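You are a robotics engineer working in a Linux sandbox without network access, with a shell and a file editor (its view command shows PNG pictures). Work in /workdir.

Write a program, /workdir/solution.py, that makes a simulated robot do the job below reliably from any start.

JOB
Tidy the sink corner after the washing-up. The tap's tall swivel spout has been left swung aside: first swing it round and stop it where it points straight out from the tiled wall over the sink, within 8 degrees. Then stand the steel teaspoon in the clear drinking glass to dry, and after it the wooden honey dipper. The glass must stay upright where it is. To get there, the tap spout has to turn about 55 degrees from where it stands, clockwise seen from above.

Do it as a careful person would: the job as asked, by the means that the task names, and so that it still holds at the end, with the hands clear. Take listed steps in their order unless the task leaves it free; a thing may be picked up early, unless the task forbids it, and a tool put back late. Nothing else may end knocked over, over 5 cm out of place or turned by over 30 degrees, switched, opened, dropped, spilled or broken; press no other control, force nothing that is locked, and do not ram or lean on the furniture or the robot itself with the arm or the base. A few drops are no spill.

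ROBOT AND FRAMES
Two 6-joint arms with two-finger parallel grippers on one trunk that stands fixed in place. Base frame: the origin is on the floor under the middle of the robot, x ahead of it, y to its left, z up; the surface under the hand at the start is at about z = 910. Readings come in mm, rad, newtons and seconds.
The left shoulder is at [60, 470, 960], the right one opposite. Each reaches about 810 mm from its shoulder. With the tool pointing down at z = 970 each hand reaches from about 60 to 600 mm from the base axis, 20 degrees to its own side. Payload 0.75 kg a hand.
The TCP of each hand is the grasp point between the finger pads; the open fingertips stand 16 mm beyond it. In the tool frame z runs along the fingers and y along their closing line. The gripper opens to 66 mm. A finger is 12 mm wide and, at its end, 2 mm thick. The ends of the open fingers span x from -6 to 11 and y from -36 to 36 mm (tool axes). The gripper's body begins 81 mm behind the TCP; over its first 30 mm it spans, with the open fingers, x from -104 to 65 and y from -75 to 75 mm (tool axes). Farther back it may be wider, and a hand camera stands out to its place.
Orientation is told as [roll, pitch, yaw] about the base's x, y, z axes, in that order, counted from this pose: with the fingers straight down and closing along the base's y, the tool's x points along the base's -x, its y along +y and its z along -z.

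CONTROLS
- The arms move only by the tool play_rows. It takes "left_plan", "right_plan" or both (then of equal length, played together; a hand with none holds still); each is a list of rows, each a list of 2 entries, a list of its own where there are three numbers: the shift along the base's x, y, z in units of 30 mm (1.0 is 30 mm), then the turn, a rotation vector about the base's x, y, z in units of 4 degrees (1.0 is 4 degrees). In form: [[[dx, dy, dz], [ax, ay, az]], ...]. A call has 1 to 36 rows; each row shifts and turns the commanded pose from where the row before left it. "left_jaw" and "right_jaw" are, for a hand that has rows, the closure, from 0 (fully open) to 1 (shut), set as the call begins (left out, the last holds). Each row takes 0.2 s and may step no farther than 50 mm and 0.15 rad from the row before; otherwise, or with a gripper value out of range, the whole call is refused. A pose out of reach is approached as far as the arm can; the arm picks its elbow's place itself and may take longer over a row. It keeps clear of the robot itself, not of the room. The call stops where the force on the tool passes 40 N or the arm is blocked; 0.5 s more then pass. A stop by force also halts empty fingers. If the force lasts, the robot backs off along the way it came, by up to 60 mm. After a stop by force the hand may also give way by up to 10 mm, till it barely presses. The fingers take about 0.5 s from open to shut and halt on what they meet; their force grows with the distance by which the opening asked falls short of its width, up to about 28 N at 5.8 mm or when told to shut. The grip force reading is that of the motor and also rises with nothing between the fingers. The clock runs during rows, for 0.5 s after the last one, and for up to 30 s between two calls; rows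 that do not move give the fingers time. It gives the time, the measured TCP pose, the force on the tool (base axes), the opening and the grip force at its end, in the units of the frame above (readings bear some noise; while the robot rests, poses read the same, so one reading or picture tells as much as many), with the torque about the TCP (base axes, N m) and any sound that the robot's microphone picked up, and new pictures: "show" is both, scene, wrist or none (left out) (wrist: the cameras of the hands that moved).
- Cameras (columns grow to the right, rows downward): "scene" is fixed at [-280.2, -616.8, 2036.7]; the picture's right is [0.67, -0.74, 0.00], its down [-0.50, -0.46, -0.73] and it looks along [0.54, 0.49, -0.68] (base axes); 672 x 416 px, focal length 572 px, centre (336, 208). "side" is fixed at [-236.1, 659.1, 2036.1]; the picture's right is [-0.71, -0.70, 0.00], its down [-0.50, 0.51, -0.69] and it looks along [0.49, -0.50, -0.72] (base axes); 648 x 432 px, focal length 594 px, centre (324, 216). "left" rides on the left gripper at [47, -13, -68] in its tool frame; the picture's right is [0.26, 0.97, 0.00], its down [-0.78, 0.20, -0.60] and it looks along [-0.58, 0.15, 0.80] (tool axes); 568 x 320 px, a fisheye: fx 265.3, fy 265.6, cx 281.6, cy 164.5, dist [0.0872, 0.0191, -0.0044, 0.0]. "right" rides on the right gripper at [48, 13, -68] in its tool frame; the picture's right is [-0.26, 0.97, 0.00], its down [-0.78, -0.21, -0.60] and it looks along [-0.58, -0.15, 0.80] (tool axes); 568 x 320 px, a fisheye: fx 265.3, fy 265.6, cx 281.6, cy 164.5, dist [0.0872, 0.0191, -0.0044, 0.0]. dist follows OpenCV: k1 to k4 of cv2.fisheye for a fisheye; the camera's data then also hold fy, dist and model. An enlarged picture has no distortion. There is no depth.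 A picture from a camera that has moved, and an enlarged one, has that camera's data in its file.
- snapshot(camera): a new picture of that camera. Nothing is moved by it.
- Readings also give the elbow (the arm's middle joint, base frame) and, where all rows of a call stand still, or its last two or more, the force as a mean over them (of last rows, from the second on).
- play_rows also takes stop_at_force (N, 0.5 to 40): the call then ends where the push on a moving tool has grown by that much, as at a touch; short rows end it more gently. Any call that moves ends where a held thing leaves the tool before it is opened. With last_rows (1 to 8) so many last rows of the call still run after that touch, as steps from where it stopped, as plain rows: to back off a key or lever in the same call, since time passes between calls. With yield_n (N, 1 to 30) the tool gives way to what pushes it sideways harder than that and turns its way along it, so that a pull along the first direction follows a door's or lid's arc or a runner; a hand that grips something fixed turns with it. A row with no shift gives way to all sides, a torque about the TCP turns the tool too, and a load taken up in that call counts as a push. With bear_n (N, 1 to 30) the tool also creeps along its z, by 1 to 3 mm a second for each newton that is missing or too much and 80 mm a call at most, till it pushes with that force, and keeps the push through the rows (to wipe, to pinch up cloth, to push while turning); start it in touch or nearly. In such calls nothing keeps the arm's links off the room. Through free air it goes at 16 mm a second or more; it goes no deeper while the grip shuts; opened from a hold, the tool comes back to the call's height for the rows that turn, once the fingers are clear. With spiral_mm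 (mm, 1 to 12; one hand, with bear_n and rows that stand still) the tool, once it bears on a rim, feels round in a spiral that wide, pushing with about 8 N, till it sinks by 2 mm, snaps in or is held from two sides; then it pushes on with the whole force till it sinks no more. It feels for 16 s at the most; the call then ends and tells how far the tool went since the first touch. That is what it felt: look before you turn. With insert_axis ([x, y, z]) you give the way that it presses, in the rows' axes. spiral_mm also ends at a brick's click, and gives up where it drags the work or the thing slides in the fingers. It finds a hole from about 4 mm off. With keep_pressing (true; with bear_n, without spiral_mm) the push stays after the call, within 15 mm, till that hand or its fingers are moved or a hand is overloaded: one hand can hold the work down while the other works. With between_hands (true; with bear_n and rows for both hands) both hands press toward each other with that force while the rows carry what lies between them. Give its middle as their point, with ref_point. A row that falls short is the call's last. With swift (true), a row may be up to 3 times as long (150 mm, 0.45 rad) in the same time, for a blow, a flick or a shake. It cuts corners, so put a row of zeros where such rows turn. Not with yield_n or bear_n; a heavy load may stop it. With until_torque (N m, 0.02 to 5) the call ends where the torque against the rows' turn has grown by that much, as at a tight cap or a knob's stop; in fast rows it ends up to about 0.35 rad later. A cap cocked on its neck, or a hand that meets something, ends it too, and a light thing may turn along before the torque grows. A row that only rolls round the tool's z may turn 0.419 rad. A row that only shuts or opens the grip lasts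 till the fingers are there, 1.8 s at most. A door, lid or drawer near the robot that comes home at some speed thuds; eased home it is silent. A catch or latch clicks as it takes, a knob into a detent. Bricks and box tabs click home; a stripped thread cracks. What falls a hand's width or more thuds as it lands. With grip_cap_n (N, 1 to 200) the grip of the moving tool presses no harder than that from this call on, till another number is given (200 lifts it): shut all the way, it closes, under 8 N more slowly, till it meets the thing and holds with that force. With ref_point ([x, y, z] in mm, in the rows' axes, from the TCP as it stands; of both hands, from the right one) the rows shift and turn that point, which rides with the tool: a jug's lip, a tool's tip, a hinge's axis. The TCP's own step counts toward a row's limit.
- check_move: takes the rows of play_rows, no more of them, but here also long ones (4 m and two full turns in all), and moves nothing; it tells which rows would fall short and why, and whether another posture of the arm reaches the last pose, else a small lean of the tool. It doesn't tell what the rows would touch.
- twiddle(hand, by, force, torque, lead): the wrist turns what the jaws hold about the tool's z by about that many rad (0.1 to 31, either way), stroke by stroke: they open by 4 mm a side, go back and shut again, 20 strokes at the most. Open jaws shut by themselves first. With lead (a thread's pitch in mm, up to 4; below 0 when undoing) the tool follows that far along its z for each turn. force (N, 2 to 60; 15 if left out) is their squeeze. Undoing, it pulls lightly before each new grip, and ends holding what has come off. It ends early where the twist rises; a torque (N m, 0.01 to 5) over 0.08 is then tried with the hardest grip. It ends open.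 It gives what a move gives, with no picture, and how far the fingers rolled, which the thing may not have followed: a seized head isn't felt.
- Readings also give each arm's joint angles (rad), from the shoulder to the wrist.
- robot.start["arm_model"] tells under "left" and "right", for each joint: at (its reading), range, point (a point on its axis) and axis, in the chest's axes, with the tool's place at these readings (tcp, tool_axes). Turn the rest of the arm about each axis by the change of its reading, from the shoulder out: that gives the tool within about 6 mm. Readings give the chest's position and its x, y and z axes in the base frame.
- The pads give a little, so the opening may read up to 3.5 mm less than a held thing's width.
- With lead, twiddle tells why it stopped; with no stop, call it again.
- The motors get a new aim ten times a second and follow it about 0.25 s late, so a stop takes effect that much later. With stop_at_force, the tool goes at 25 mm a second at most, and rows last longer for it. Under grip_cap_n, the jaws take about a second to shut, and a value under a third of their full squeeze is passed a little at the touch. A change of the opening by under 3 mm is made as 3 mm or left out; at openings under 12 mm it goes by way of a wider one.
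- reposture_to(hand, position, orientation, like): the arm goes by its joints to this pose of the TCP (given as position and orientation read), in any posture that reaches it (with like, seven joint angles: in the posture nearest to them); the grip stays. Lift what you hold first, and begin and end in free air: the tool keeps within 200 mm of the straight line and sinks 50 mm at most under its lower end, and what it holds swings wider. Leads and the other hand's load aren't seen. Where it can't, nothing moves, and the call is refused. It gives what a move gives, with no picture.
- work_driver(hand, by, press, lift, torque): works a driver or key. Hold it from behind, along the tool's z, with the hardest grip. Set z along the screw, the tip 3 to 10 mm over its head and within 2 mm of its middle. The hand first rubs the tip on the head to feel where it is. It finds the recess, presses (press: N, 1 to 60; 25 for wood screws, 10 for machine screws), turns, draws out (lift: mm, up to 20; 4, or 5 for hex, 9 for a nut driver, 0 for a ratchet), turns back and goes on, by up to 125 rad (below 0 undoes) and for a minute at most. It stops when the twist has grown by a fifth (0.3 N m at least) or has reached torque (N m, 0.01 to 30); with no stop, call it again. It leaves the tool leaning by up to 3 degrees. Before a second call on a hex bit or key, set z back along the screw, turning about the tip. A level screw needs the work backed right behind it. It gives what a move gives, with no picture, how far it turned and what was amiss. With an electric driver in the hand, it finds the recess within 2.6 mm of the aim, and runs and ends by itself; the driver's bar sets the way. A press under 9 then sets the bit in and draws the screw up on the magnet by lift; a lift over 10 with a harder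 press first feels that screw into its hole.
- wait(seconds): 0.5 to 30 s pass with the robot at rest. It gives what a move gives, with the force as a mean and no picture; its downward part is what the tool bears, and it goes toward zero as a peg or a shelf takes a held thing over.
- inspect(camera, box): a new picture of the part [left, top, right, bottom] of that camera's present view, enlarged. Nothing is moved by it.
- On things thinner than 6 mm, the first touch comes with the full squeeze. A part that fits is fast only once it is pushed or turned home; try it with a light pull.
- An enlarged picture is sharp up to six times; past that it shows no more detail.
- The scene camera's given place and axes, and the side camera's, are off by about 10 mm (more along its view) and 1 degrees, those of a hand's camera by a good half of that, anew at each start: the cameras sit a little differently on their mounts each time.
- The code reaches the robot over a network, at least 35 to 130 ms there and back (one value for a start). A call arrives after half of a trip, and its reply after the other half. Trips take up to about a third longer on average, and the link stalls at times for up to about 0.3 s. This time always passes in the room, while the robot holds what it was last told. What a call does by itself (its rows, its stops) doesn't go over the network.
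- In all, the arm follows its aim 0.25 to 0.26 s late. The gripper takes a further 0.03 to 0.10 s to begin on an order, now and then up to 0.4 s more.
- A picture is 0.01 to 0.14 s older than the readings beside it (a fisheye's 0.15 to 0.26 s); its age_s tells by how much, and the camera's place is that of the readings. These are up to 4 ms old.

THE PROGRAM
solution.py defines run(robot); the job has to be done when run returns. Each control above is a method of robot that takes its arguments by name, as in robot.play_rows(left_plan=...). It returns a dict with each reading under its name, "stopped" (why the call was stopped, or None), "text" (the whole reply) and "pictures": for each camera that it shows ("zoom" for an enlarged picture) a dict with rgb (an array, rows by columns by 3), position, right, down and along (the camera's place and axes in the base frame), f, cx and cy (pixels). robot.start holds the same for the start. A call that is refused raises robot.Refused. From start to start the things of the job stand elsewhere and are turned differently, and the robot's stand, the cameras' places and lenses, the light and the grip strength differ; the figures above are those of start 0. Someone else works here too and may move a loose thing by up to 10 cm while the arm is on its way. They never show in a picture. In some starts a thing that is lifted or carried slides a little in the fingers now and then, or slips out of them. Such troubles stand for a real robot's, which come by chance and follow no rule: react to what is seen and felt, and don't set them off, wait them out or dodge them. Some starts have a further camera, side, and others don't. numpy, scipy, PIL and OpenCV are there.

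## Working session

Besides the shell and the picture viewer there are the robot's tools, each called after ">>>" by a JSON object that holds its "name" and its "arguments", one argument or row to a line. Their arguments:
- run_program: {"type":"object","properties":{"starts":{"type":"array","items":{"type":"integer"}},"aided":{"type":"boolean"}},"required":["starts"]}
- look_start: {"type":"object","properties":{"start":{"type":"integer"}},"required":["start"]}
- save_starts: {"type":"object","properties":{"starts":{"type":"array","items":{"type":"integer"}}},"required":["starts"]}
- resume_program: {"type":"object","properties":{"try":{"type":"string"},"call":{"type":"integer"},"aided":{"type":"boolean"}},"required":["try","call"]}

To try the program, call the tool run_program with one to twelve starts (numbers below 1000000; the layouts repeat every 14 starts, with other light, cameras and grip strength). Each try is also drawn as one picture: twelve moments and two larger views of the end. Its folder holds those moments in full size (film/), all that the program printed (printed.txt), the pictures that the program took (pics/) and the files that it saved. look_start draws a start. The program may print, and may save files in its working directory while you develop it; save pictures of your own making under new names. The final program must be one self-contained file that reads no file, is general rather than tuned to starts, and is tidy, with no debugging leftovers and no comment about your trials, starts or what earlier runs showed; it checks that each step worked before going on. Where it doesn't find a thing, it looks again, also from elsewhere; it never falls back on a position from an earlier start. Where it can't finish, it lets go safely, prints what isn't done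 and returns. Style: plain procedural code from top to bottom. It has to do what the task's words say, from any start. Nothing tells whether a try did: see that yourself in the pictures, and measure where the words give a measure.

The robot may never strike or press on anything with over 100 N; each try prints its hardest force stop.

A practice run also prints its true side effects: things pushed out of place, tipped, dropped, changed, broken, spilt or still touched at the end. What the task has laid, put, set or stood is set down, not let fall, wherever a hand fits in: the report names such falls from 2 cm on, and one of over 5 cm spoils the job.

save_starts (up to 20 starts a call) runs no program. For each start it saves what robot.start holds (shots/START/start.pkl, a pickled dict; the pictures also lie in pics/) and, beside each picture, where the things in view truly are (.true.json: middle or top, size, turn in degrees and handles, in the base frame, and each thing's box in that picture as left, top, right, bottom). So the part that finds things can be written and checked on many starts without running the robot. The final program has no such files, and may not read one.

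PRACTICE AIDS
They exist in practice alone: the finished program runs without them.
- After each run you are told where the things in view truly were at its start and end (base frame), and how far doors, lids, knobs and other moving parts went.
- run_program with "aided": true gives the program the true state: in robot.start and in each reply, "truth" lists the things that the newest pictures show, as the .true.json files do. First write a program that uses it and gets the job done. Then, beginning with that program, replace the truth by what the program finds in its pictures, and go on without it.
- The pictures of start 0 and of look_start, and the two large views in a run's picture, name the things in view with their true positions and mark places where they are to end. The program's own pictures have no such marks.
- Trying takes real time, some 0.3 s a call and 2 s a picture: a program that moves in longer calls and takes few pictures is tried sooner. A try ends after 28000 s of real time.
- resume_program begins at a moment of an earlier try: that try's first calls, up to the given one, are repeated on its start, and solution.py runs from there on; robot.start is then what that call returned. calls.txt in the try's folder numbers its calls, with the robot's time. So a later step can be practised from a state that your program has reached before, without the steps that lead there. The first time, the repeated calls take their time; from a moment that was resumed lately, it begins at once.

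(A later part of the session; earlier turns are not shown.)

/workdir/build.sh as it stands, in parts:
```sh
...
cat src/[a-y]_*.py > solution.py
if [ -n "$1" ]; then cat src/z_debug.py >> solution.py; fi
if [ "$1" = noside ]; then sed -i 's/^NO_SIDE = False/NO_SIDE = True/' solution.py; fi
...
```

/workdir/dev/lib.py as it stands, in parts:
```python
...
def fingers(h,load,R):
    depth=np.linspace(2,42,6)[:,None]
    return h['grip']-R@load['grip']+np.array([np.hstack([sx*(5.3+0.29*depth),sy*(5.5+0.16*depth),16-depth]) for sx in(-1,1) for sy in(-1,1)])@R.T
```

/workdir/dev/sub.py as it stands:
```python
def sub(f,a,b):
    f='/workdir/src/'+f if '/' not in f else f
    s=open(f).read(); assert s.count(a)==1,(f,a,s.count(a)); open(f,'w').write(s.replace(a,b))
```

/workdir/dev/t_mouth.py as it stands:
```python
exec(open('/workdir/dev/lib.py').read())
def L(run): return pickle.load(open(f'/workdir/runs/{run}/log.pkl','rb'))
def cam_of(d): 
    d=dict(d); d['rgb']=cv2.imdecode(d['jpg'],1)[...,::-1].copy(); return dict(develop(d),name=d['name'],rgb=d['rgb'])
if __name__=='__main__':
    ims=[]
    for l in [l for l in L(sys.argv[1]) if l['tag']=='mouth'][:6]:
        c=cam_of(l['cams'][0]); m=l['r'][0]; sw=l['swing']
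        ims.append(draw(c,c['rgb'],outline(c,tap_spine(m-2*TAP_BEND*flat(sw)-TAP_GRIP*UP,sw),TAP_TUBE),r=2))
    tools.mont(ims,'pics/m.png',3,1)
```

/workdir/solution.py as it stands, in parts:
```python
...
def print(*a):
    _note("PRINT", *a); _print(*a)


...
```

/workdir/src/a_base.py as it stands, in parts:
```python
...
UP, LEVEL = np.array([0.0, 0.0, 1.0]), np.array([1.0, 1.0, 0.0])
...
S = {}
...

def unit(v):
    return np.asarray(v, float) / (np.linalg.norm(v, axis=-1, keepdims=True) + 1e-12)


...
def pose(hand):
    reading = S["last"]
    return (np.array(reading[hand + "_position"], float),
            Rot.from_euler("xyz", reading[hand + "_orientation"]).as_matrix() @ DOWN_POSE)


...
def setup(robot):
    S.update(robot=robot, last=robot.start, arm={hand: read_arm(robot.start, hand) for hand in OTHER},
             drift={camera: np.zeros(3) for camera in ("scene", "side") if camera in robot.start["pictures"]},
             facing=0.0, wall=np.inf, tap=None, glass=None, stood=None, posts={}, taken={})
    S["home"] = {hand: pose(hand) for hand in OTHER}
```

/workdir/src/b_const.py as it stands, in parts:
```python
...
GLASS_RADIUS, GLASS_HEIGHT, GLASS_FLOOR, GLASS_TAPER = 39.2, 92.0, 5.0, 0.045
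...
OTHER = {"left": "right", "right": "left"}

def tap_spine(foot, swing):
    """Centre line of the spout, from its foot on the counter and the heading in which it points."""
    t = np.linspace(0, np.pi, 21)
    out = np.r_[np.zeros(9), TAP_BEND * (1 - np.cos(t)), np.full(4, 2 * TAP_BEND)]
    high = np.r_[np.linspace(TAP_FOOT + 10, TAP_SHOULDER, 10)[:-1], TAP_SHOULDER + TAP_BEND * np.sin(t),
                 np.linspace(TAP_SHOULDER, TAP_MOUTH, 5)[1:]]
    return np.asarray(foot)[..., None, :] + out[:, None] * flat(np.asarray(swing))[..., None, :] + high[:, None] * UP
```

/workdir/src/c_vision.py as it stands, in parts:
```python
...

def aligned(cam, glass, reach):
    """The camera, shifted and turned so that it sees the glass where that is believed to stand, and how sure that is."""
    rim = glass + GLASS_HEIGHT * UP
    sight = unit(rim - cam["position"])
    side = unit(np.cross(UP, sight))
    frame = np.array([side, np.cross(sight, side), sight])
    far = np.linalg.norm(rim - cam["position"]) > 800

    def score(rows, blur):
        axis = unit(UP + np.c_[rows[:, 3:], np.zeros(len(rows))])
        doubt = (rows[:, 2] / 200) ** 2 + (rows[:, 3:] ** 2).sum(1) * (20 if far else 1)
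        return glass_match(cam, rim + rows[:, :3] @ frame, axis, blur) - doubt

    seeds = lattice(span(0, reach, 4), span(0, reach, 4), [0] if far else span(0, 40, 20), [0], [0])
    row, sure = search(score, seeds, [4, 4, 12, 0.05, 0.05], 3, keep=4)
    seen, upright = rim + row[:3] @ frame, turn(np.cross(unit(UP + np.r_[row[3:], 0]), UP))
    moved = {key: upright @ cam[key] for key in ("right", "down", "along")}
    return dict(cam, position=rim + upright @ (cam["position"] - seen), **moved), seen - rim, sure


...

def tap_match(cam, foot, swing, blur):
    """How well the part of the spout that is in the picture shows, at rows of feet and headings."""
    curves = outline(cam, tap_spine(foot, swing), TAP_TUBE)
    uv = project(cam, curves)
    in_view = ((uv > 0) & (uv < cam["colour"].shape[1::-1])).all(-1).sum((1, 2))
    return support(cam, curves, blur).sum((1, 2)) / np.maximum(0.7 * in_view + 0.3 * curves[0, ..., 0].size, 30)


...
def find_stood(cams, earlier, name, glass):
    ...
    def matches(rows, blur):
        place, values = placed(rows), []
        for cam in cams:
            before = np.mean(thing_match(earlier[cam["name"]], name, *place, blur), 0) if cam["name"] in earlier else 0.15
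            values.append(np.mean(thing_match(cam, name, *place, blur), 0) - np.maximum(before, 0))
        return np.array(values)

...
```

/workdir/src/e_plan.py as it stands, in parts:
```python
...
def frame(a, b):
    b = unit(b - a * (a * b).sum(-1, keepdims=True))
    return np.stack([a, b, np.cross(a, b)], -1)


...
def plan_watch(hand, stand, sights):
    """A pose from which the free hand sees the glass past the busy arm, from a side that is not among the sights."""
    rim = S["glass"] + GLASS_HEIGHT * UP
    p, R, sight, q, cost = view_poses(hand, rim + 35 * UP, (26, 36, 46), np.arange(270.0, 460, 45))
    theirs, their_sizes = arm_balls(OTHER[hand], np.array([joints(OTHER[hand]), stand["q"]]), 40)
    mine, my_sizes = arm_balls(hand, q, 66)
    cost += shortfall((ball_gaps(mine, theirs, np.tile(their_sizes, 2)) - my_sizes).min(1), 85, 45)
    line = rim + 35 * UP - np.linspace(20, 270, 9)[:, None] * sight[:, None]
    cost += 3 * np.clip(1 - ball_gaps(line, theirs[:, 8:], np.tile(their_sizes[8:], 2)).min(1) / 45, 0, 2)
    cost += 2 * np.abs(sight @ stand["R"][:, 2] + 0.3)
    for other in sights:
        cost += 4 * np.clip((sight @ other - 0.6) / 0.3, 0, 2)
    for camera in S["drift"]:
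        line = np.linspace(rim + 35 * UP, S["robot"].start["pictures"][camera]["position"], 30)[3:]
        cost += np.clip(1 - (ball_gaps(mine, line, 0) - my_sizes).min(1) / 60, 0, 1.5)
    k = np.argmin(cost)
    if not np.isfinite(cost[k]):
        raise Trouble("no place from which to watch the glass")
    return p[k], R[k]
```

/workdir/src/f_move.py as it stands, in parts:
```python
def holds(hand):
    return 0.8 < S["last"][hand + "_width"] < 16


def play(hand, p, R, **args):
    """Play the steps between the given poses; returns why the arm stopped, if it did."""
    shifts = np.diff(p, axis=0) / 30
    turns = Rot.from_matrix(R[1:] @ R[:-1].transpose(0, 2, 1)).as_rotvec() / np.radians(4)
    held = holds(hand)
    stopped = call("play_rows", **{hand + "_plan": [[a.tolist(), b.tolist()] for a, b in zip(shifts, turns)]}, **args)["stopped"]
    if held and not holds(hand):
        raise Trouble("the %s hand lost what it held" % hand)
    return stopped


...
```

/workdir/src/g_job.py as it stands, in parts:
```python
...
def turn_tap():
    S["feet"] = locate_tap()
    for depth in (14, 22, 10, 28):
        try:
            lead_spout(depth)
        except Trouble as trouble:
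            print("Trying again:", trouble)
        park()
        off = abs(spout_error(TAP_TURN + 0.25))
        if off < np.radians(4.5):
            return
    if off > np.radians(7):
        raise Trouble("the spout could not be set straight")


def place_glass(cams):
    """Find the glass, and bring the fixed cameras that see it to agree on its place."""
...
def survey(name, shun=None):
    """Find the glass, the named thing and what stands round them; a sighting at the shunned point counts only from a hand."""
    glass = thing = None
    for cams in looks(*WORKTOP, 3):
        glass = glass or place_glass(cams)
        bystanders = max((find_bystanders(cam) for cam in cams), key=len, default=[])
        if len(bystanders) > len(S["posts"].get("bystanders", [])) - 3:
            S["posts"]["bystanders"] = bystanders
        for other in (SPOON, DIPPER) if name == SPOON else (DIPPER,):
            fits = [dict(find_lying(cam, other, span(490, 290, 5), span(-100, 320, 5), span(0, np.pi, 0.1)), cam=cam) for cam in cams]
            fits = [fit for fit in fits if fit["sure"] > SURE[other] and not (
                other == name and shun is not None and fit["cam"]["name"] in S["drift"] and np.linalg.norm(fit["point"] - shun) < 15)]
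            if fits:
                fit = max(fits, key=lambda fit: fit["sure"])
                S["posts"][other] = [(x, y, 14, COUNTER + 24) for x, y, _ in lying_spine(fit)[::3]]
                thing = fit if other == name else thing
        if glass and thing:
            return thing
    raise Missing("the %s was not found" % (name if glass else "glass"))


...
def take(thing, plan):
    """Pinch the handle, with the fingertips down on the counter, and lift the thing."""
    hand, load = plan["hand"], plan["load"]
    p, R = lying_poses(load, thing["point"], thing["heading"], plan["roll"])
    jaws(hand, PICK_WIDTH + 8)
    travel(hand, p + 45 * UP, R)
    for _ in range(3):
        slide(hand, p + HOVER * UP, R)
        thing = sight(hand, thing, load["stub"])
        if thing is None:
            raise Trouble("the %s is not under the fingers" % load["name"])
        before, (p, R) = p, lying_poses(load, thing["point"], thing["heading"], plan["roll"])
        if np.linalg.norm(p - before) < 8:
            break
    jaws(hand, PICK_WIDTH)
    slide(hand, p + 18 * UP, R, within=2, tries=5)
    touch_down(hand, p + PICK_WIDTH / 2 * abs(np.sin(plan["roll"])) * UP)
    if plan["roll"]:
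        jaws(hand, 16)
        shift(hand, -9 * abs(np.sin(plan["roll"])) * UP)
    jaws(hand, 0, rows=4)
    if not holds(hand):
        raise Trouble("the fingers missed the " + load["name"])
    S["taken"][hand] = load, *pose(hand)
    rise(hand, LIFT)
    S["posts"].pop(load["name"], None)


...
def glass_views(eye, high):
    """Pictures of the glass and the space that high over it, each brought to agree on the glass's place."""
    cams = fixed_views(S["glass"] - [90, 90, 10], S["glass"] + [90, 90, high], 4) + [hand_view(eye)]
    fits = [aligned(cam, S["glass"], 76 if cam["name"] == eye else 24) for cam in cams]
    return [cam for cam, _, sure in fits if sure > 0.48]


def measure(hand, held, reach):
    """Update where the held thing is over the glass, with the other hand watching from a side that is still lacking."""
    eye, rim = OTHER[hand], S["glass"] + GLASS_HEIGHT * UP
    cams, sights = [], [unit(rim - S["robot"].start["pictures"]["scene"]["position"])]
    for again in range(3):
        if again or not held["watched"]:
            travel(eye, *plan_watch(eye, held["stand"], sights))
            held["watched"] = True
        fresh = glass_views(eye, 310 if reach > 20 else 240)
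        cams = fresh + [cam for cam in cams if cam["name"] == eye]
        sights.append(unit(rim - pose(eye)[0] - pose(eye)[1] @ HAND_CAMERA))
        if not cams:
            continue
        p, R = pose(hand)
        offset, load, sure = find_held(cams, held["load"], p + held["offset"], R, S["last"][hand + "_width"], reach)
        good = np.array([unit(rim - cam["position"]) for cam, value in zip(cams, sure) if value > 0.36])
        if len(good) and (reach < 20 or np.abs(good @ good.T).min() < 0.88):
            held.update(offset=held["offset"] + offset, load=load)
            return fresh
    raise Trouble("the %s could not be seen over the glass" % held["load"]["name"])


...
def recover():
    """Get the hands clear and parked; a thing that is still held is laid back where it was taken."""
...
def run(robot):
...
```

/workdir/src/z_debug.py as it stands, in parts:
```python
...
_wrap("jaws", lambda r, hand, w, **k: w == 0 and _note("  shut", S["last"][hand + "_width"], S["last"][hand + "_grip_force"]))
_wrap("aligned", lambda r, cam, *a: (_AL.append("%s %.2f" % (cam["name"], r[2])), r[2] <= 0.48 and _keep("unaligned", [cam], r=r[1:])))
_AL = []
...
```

```bash
cd /workdir && sed -n 1,26p runs/016_start32/notes.txt | cut -c1-220; sed -n 56,62p runs/016_start38/calls.txt; grep -E "lying|glass|PRINT" runs/016_start38/notes.txt | grep -v held | grep -v STOOD | cut -c1-110 | head -50
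```

```text
    0 #2   tap scene [790.5 391.8 920.3] 234.34 0.58
    0 #3   tap scene [790.5 390.4 920.6] 234.27 0.58
    6 #5   mouth [-14.7  11.2  -6. ] 0.64
    8 #7   mouth [-14.9  11.7 -15. ] 0.48
   10 #9   mouth [-20.   15.5 -14.5] 0.49
   17 #11   shut 22.00 8.00
   18 #12 STOPPED stopped in row 4 (left hand): the held thing left the tool; the commanded pose is now the measured one [('left', [-1.3, 2.6, -1.2], array([87.]))]
   18 #13   swing scene 54.51 0.57 led 50.69
   18 #13 SPOUT 54.36 true 55.10
   22 #15 led 54.36 facing -0.36
   27 #18   swing scene 60.67 0.58 led 54.00
   27 #18 SPOUT 60.16 true 55.10
   30 #20   mouth [21.9  0.1  0. ] 0.61
   33 #22   mouth [14.6 12.1 -1.4] 0.43
   35 #24   mouth [ 5.3 11.5 -4.3] 0.38
   42 #26   shut 15.70 8.20
   48 #28   swing scene -7.62 0.59 led 0.10
   48 #28 SPOUT -1.56 true -4.20
   52 #30 led -1.56 facing -0.36
   56 #32   swing scene -11.37 0.63 led -1.92
   56 #32 SPOUT -3.28 true -4.30
   56 #37   glass scene [ 5.  39.3] 0.75
   56 #37   lying tea scene  err [-0.6 38.8] 2 sure 0.65
   56 #37   lying hon scene  err [-1.5 33.9] -1 sure 0.77
   56 #37 PLAN teaspoon right cost 5.22 tilt 20.00 side 1.00 stub 42.00 roll 0.00 lay None
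   69 #40   lying tea right  err [2.  6.9] -1 sure 0.57
56 69.3 s play_rows
57 70.1 s play_rows
58 71.7 s play_rows
59 73.9 s play_rows
60 77.7 s play_rows
61 78.5 s play_rows
62 80.0 s play_rows
   33 #23   glass scene [-12.2  23.8] 0.85
   33 #23   lying tea scene  err [ 341.8 -104.5] -171 sure 0.32
   33 #23   lying hon scene  err [-10.4  21.6] 1 sure 0.78
   40 #30   lying tea scene  err [-11.   20.1] 3 sure 0.55
   40 #30   lying hon scene  err [-10.2  21.3] 0 sure 0.79
   52 #35   lying tea right  err [-29.3  17.3] 1 sure 0.66
   56 #39   lying tea right close err [-18.2   8.8] -0 sure 0.55
   58 #43   lying tea right close err [-17.7   9.2] -1 sure 0.65
   80 #67   glass scene [-12.4  23.8] 0.85
   80 #67   lying tea scene  err [ 346.3 -113. ] -170 sure 0.34
   80 #67   lying hon scene  err [-10.4  21.1] 0 sure 0.78
   88 #75   lying tea scene  err [-8.7 17. ] 5 sure 0.40
   88 #75   lying hon scene  err [-10.2  21.4] 1 sure 0.79
   95 #77   lying tea right  err [-22.4  52.4] 5 sure 0.53
   95 #77   lying hon right  err [ 3.5 55.8] 3 sure 0.78
  111 #81   lying tea right  err [-17.    8.1] 3 sure 0.51
  111 #81 PRINT Trying again: the teaspoon is not where it was seen
  120 #88   glass scene [-12.2  23.8] 0.86
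  120 #88   lying tea scene  err [-6.2 19.5] 2 sure 0.30
  120 #88   lying hon scene  err [-9.8 21. ] 0 sure 0.78
  126 #95   lying tea scene  err [-8.7 16.4] 5 sure 0.42
  126 #95   lying hon scene  err [-10.5  21.9] -1 sure 0.80
  133 #97   lying tea right  err [-23.1  50.4] 5 sure 0.56
  133 #97   lying hon right  err [-1.  52.8] 3 sure 0.79
  133 #102   glass scene [ -6.8 -20.7] 0.86
  133 #102   lying tea scene  err [ 162.  -165.4] -10 sure 0.24
  133 #102   lying hon scene  err [ -4.2 -20.1] 3 sure 0.79
  143 #108   lying tea scene  err [ -4.6 -24.9] -0 sure 0.46
  143 #108   lying hon scene  err [ -4.2 -20.1] 3 sure 0.79
  156 #114   lying tea right  err [-26.4  18.3] 1 sure 0.48
  161 #119   lying tea right close err [-16.8   8.3] 2 sure 0.62
  164 #123   lying tea right close err [-18.2   9. ] 3 sure 0.70
  264 #229   glass scene [ -6.8 -20.7] 0.82
  264 #229   lying hon scene  err [ -4.8 -20.1] 3 sure 0.80
  280 #232   lying hon right  err [-9.  14.2] 1 sure 0.87
  284 #236   lying hon right close err [-15.6   3. ] 0 sure 0.68
  287 #240   lying hon right close err [-15.6   4.3] 0 sure 0.62
  334 #284   glass scene [ -6.9 -20.7] 0.82
  334 #284   lying hon scene  err [ -5.5 -19.2] 2 sure 0.84
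  344 #287   lying hon right  err [-3.2 28.6] 1 sure 0.82
  344 #287 PRINT Trying again: the honey dipper is not where it was seen
  349 #294   glass scene [ -6.9 -20.7] 0.82
  349 #294   lying hon scene  err [ -5.5 -18.5] 2 sure 0.84
  349 #299   glass scene [-4.3 27. ] 0.83
  349 #299   lying hon scene  err [-3.  28.4] 3 sure 0.83
  362 #302   lying hon right  err [-7.5 21.1] 1 sure 0.85
  367 #307   lying hon right close err [ 2.  15.7] 0 sure 0.78
  369 #310   lying hon right close err [ 2.7 15.1] 2 sure 0.70
  476 #413 PRINT Done.
  476 #413 END real 993 cpu 107 rss 243 true [ 6. 14. 68.] tilt 54 yaw -141.0 z [917.0, 1039.0] glass [484.0, 
```

```bash
cd /workdir && python dev/t_mouth.py 016_start32
```

```text
(no output)
```

View /workdir/pics/m.png

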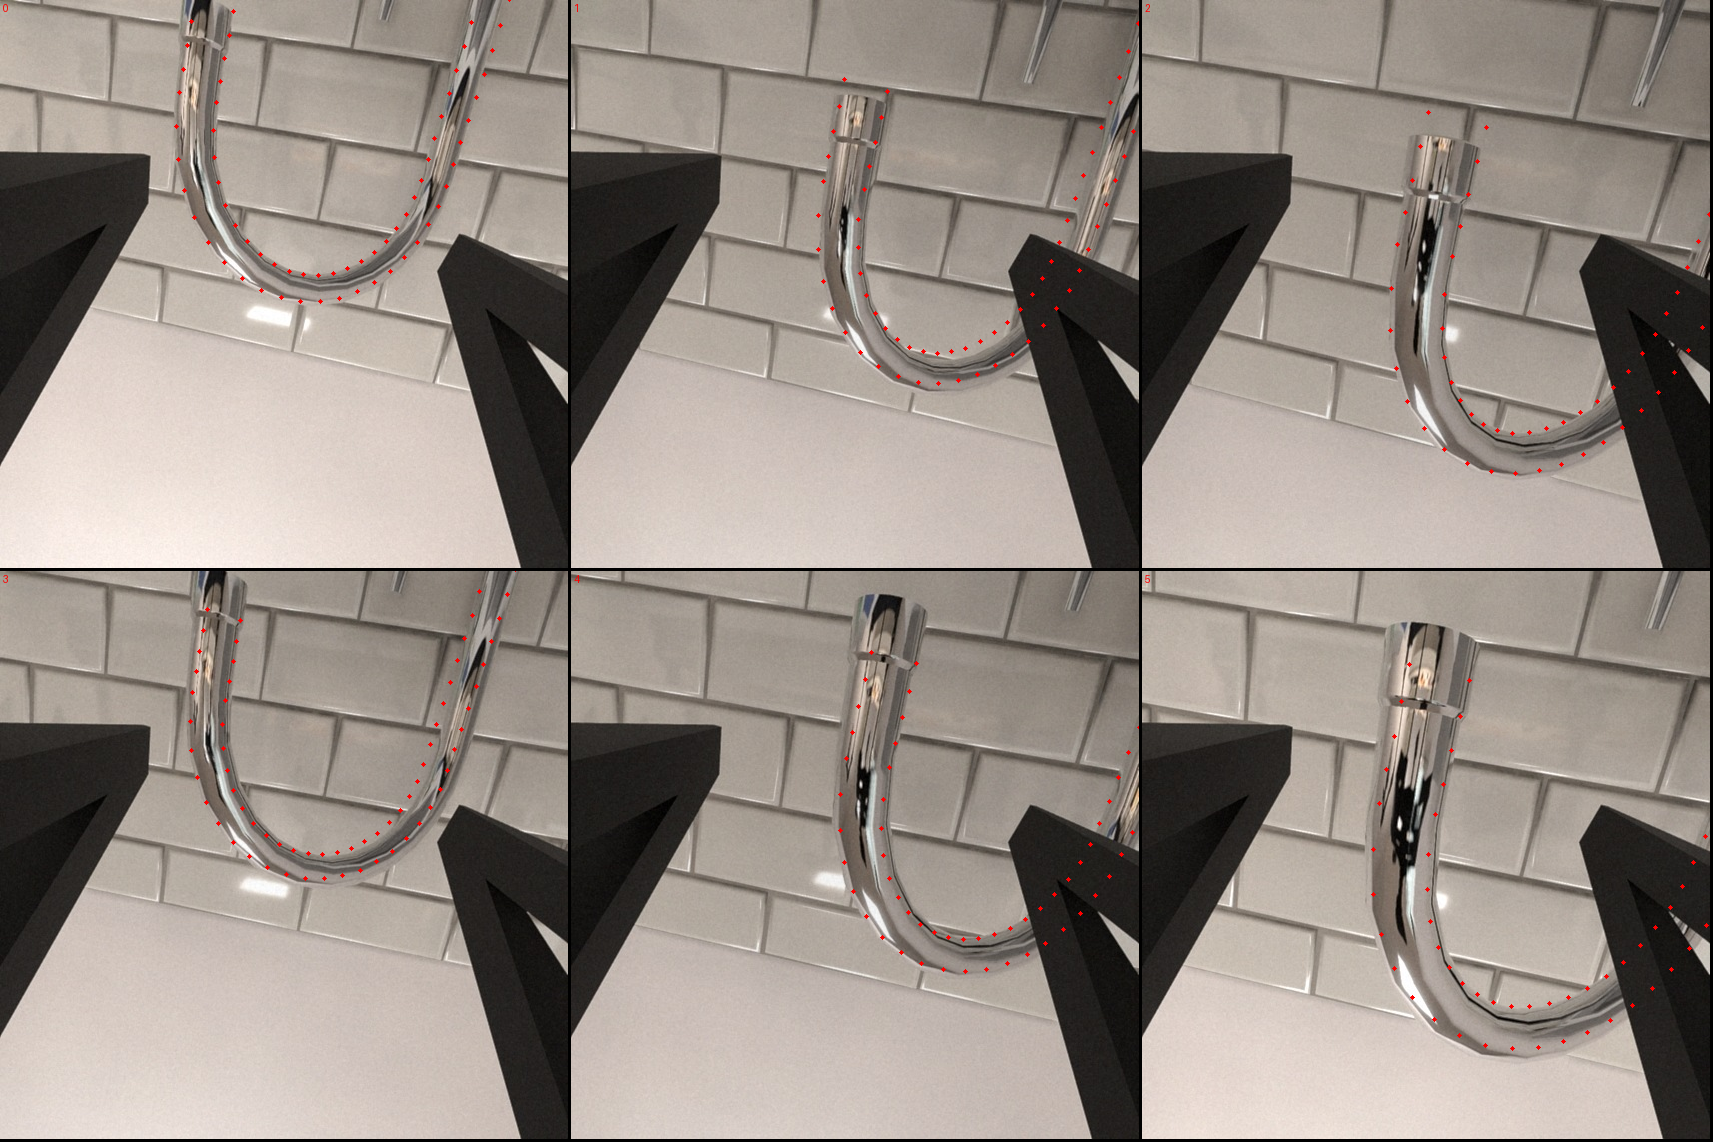

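```bash
cd /workdir && python - <<'EOF'
exec(open('dev/sub.py').read())
sub('g_job.py','for depth in (14, 22, 10, 28):','for depth in (18, 26, 11, 30):')
sub('g_job.py','if value > 0.36])','if value > 0.36 - 0.05 * again])')
sub('g_job.py','''        glass = glass or place_glass(cams)
''','''        if glass and cams[0]["name"] in OTHER:
            moved, sure = aligned(cams[0], 76)
            cams = [moved] if sure > 0.48 else cams
        glass = glass or place_glass(cams)
''')
sub('g_job.py','''    fits = [aligned(cam, S["glass"], 76 if cam["name"] == eye else 24) for cam in cams]
    return [cam for cam, _, sure in fits if sure > 0.48]''','''    fits = [aligned(cam, 76 if cam["name"] == eye else 24) for cam in cams]
    return [cam for cam, sure in fits if sure > 0.48]''')
sub('c_vision.py','def aligned(cam, glass, reach):','def aligned(cam, reach):')
sub('c_vision.py','''    rim = glass + GLASS_HEIGHT * UP
    sight = unit(rim - cam["position"])''','''    rim = S["glass"] + GLASS_HEIGHT * UP
    sight = unit(rim - cam["position"])''')
sub('c_vision.py','**moved), seen - rim, sure','**moved), sure')
sub('z_debug.py','(cam["name"], r[2])), r[2] <= 0.48','(cam["name"], r[1])), r[1] <= 0.48')
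sub('c_vision.py','''- np.maximum(before, 0))
        return np.array(values)''','''- np.maximum(before, 0))
        return np.reshape(values, (len(cams), len(rows)))''')
sub('a_base.py','stood=None, posts={}, taken={})','stood=None, empty={}, posts={}, taken={})')
EOF
grep -n "let_go" -B2 -A2 src/g_job.py | head -60
```

```text
333-def put_in_glass(name):
334-    doubted = shun = None
335:    leeway, let_go = 35, False
336-    for _ in range(10):
337-        try:
--
359-                return park()
360-            else:
361:                let_go = True
362-        except Missing:
363:            if not let_go:
364-                raise
365-            print("The %s was let go in the glass and lies nowhere else." % name)
```

```bash
cd /workdir && cp -r src src_bak_016 && python - <<'EOF'
exec(open('dev/sub.py').read())
import re
base=open('src/a_base.py').read()
const=open('src/b_const.py').read()
tap=const[const.index('def tap_spine'):]
head='''"""Swing the tap's spout straight out, then stand the teaspoon and the honey dipper in the glass.

Things are found by fitting their outlines to the pictures: roughly with the fixed cameras, then closely with the
hands' cameras. While one hand lowers a thing into the glass, the other one watches. Lengths are in mm, angles in rad.
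"""
import cv2
import numpy as np
from scipy.spatial.distance import cdist
from scipy.spatial.transform import Rotation as Rot

UP, LEVEL = np.array([0.0, 0.0, 1.0]), np.array([1.0, 1.0, 0.0])

# The robot. A hand has six working joints; vectors of the hand are in the tool's frame.
OTHER = {"left": "right", "right": "left"}
ACTIVE = [0, 1, 3, 4, 5, 6]
DOWN_POSE = np.diag([-1.0, 1.0, -1.0])
FINGER_END, FINGER_HALF = 16.0, 5.3
HAND_CAMERA, BETWEEN_FINGERS = np.array([47.0, 0, -68.0]), np.array([-np.sin(0.47), 0, np.cos(0.47)])

# The counter, the glass and the tap. The tap's heights count from the counter.
COUNTER = 910.0
WORKTOP = ([190, -430, COUNTER], [830, 230, COUNTER + 90])
GLASS_RADIUS, GLASS_HEIGHT, GLASS_FLOOR, GLASS_TAPER = 39.2, 92.0, 5.0, 0.045
TAP_FOOT, TAP_MOUTH, TAP_GRIP, TAP_SHOULDER = 95.0, 205.0, 236.0, 248.0
TAP_BEND, TAP_TUBE, TAP_TO_WALL, TAP_TURN = 95.0, 9.5, 52.0, np.radians(55)

# The two things, lying: distance from the end of the handle, height over the counter, half width, half thickness.
SPOON, DIPPER = "teaspoon", "honey dipper"
LENGTH, NECK = 140.0, 94.0
SHAPES = {
    SPOON: np.array([(3, 2.3, 3.5, 1), (9, 1.6, 4.2, 1), (18, 1, 4.3, 1), (30, 2.2, 4.2, 1), (42, 4, 3.8, 1),
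                     (54, 6, 3.2, 1), (66, 8, 2.6, 1.1), (78, 10.3, 2.1, 1.2), (91, 12, 2, 1.3),
                     (97, 10, 6.5, 2.5), (102, 8.5, 10.8, 4), (109, 7.5, 13.4, 4.8), (116, 7, 14.1, 5),
                     (124, 7, 13, 4.6), (131, 7.3, 10.3, 3.5), (138, 8, 5, 1.6)]),
    DIPPER: np.array([(s, 3.6 + 0.07 * s, r, r) for s, r in
                      ((3, 3), (9, 4), (18, 4.1), (30, 4.1), (42, 4), (54, 3.9), (66, 3.8), (78, 3.7), (91, 3.6),
                       (98, 5.2), (104.5, 7.3), (111.5, 11), (119, 12), (126.5, 11), (134.5, 7.3), (138.5, 4))])}

# Places at a lying thing (along, across, height): where the counter is bare, a quick test, and the handle's end.
HALO = np.array([(-5, 0, 2), (-9, 0, 2), (-13, 0, 2), (149, 0, 8)] +
                [(s, side * w, z) for side in (-1, 1) for s, w, z in
                 ((10, 15, 1), (40, 15, 3), (70, 15, 7), (85, 18, 9), (105, 25, 7), (128, 25, 7))], float)
PROBES = np.array([(25, 0, 3), (65, 0, 8), (116, 0, 9), (25, -15, 3), (25, 15, 3), (65, -15, 8), (65, 15, 8)], float)
CAP = np.array([(1.2, -2.5, 3), (0.2, -1, 3), (0.2, 1, 3), (1.2, 2.5, 3)])

STUB = {SPOON: 42.0, DIPPER: 24.0}  # how much of the handle is left beyond the fingers
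LEAN = {SPOON: 0.26, DIPPER: 0.1}  # how far the thing should lean as it goes into the glass
SURE = {SPOON: 0.42, DIPPER: 0.5}  # the least match that counts as a sighting
PICK_WIDTH, ON_EDGE = 34.0, 4.0  # the opening for a pick; a handle that reads thinner is held by its faces
HOVER, LIFT, OVER = 24.0, 65.0, 145.0  # heights over the pose of a pick, and over the pose down in the glass
HANDY = 7.0  # a grip that costs more may be bettered by laying the thing elsewhere first
FULL = 30000  # what stands for 1 in a picture's layers

# What is known in this run.
S = {}


class Trouble(Exception):
    """A step went wrong."""


class Missing(Trouble):
    """A thing is nowhere to be seen."""


class Slipped(Trouble):
    """A thing has left the fingers."""


# ---------------------------------------------------------------- Geometry and the arms' joints

'''
base=head+base[base.index('def unit(v)'):]
open('src/a_base.py','w').write(base)
open('src/b_const.py','w').write('')
import os; os.remove('src/b_const.py')
vis=open('src/c_vision.py').read()
vis='\n\n# ---------------------------------------------------------------- Finding things in pictures\n'+vis[1:]
vis=vis.replace('def tap_match(',tap+'\n\ndef tap_match(')
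open('src/c_vision.py','w').write(vis)
for f,t in (('d_views.py','Taking pictures'),('e_plan.py','Planning grips and poses'),('f_move.py','Moving'),('g_job.py','The job')):
    s=open('src/'+f).read(); open('src/'+f,'w').write('\n\n# ---------------------------------------------------------------- %s\n'%t+s[1:])
sub('a_base.py','''    S.update(robot=robot''','''    S.clear()
    S.update(robot=robot''')
sub('f_move.py','''        raise Trouble("the %s hand lost what it held" % hand)''','''        raise Slipped("the %s hand lost what it held" % hand)''')
sub('g_job.py','''        if not cams:
            continue
''','''        if not holds(hand):
            raise Slipped("the %s hand lost what it held" % hand)
        if not cams:
            continue
''')
sub('g_job.py','''            print("Trying again:", trouble)
        recover()
    raise Trouble("too many''','''            print("Trying again:", trouble)
            if isinstance(trouble, Slipped):
                let_go = any(np.linalg.norm((pose(hand)[0] - S["glass"]) * LEVEL) < 70 for hand in OTHER)
        recover()
    raise Trouble("too many''')
sub('g_job.py','''print("The %s was let go in the glass and lies nowhere else." % name)''','''print("The %s left the hand at the glass and lies nowhere else." % name)''')
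EOF
./build.sh; awk 'length>125 {print FILENAME": "FNR": "length}' src/[a-y]*.py; python -m pyflakes solution.py 2>/dev/null || echo "no pyflakes"
```

```text
1339 solution.py
src/c_vision.py: 61: 135
src/c_vision.py: 144: 132
src/c_vision.py: 180: 127
src/c_vision.py: 240: 126
src/c_vision.py: 246: 131
src/c_vision.py: 309: 140
src/c_vision.py: 316: 130
src/d_views.py: 13: 128
src/d_views.py: 32: 128
src/e_plan.py: 32: 130
src/e_plan.py: 164: 126
src/e_plan.py: 182: 130
src/e_plan.py: 198: 127
src/f_move.py: 14: 129
src/g_job.py: 132: 126
src/g_job.py: 143: 134
src/g_job.py: 145: 134
no pyflakes
```

```bash
cd /workdir && awk 'length>120 {print FILENAME":"FNR": "$0}' src/[a-y]*.py
```

```text
src/c_vision.py:38:     wood = np.clip((red - blue - 0.17) / 0.2, 0, 1) * np.clip((red - green - 0.06) / 0.08, 0, 1) * (colour[..., 0] > 0.15)
src/c_vision.py:61:         cam["layers"][level] = cv2.GaussianBlur(cam["layers"][1], (0, 0), (2.0 ** (level - 2) - 0.5) ** 0.5)[::stride, ::stride].copy()
src/c_vision.py:138:     """The thing lying on the counter with its grip point among the xs and ys; given a stub, the part round that counts."""
src/c_vision.py:144:         halo, cap = [origin[:, None] + m[:, :1] * along[:, None] + m[:, 1:2] * across[:, None] + m[:, 2:] * UP for m in (HALO, CAP)]
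src/c_vision.py:160:     return {"name": name, "point": [x, y, COUNTER] + (scale - 1) * beyond * flat(heading), "heading": heading, "sure": sure}
src/c_vision.py:180:         return glass_match(cam, rim, np.broadcast_to(UP, rim.shape), blur) - 0.3 * layers_at(cam, inside, 5)[1][..., 5].mean(1)
src/c_vision.py:188:     """The camera, shifted and turned so that it sees the glass where that is believed to stand, and how sure that is."""
src/c_vision.py:240:     """The spout's foot among the xs and ys as this camera places it, its heading near the given one, and how sure that is."""
src/c_vision.py:246:     row, sure = search(score, lattice(span(x, 20, 4), span(y, 20, 4), span(COUNTER, 28, 4), [swing]), [3, 3, 3, 0.04], 2.5, keep=3)
src/c_vision.py:269:             total = total + (tap_match(cam, foot, heading, blur) + 0.1 * support(cam, end, blur + 1).mean(1)) / len(cams)
src/c_vision.py:291:         return spin @ load["along"], spin @ (square if width > ON_EDGE else np.cross(square, load["along"])) * rows[:, 6:]
src/c_vision.py:299:             edges = support(cam, (p + rows[:, :3])[:, None, None] + fingers, blur).mean(2).reshape(-1, 2, 2).max(2).mean(1)
src/c_vision.py:309:     seeds = lattice(span(0, reach, step), span(0, reach, step), span(0, 0.7 * reach, step), [load["stub"]], span(0, 0.37, 0.12), [0], sides)
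src/c_vision.py:316:     """The centre line of the thing in the glass, from the foot of that, and how much better it shows than in earlier pictures."""
src/c_vision.py:326:             before = np.mean(thing_match(earlier[cam["name"]], name, *place, blur), 0) if cam["name"] in earlier else 0.15
src/d_views.py:13:     return np.array([[cam["f"], 0, cam["cx"]], [0, cam["f"], cam["cy"]], [0, 0, 1]]) @ [cam["right"], cam["down"], cam["along"]]
src/d_views.py:17:     """What a fixed camera shows of a box in the room, pieced together from enlarged pictures; None if it shows nothing."""
src/d_views.py:32:                                     [int(v) for v in zoom * (last - first - 1)], flags=cv2.INTER_NEAREST, borderValue=[255] * 3)
src/e_plan.py:6:     """How a thing sits in the tool's frame when pinched at stub from its end, with the fingers tilted toward its head."""
src/e_plan.py:24:     balls = [(0, s * (y + dy), z, r) for s in (-1, 1) for dy, z, r in ((1, 10, 7), (3, -8, 12), (6, -28, 19), (9, -50, 27))]
src/e_plan.py:32:     links = [wrist + t * (elbow - wrist) for t in np.linspace(0.15, 1, 6)] + [elbow + t * (shoulder - elbow) for t in (0.25, 0.5)]
src/e_plan.py:54:     return np.min([(gap - radii + fingers * (name in near)).min(1) for name, gap in gaps.items() if name not in skip], 0)
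src/e_plan.py:110:     """For rows of tool axes: the spot on the glass's floor for the load's tip, and the room that is left round the load."""
src/e_plan.py:124:     """For rows of tool axes: the TCP with the tip down at the spot, and how much higher the rim makes the fingers stay."""
src/e_plan.py:144:     cost += ((lean - LEAN[load["name"]]) / 0.3) ** 2 + 0.3 * off ** 2 + shortfall(-short, 0, -12) + shortfall(room, 6, -8)
src/e_plan.py:164:         costs.insert(-1, cost + stand["cost"] + ((load["tilt"] - 0.2) / 0.45) ** 2 + 0.1 * np.abs(stand["q_over"] - q).sum(1))
src/e_plan.py:169:     """Hand and load with which to take the thing; where no grip leads to the glass, also a handier place to lay it first."""
src/e_plan.py:179:     places = lattice(span(thing["point"][0], 240, 30), span(thing["point"][1], 240, 30), [COUNTER], span(0, 3, np.pi / 8))
src/e_plan.py:182:     room = np.minimum(find_bare(thing["cam"], thing)(line), np.linalg.norm(line - S["glass"], axis=-1) - GLASS_RADIUS - 10).min(1)
src/e_plan.py:186:                   + np.linalg.norm(points - thing["point"], axis=1) / 200 + 0.3 * np.abs(wrap(headings - thing["heading"])))
src/e_plan.py:189:             for stub, tilt, side, roll in lattice([STUB[name], 72, 86], span(0, 0.9, 0.175), [-1, 1], span(0, 0.6, 0.2)):
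src/e_plan.py:198:                         best = {"cost": total.min(), "hand": hand, "load": load, "roll": roll, "lay": (points[k], headings[k])}
src/e_plan.py:205:     """Poses from which the hand camera sees the target between the open fingers, with their sights, joints and costs."""
src/f_move.py:14:     stopped = call("play_rows", **{hand + "_plan": [[a.tolist(), b.tolist()] for a, b in zip(shifts, turns)]}, **args)["stopped"]
src/f_move.py:105:     """Go down to the goal in short steps, keeping to the line over it; returns whether the hand was held up on the way."""
src/g_job.py:6:     """Sets of pictures of a box in the room: from the fixed cameras, again with the arms drawn back, then from the hands."""
src/g_job.py:132:     """Find the glass, the named thing and what stands round them; a sighting at the shunned point counts only from a hand."""
src/g_job.py:143:             fits = [dict(find_lying(cam, other, span(490, 290, 5), span(-100, 320, 5), span(0, np.pi, 0.1)), cam=cam) for cam in cams]
src/g_job.py:145:                 other == name and shun is not None and fit["cam"]["name"] in S["drift"] and np.linalg.norm(fit["point"] - shun) < 15)]
src/g_job.py:156:     """The thing as the hand's camera sees it near where it was seen before, or None; the stub is given from close up."""
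src/g_job.py:262:         if pose(hand)[1] @ unit(load_points(held["load"], LENGTH) - held["load"]["grip"]) @ stand["hanging"] > np.cos(0.15):
src/g_job.py:293:     """Stand the held thing in the glass, by sight; returns whether it is seen standing there after the hand has left."""
```

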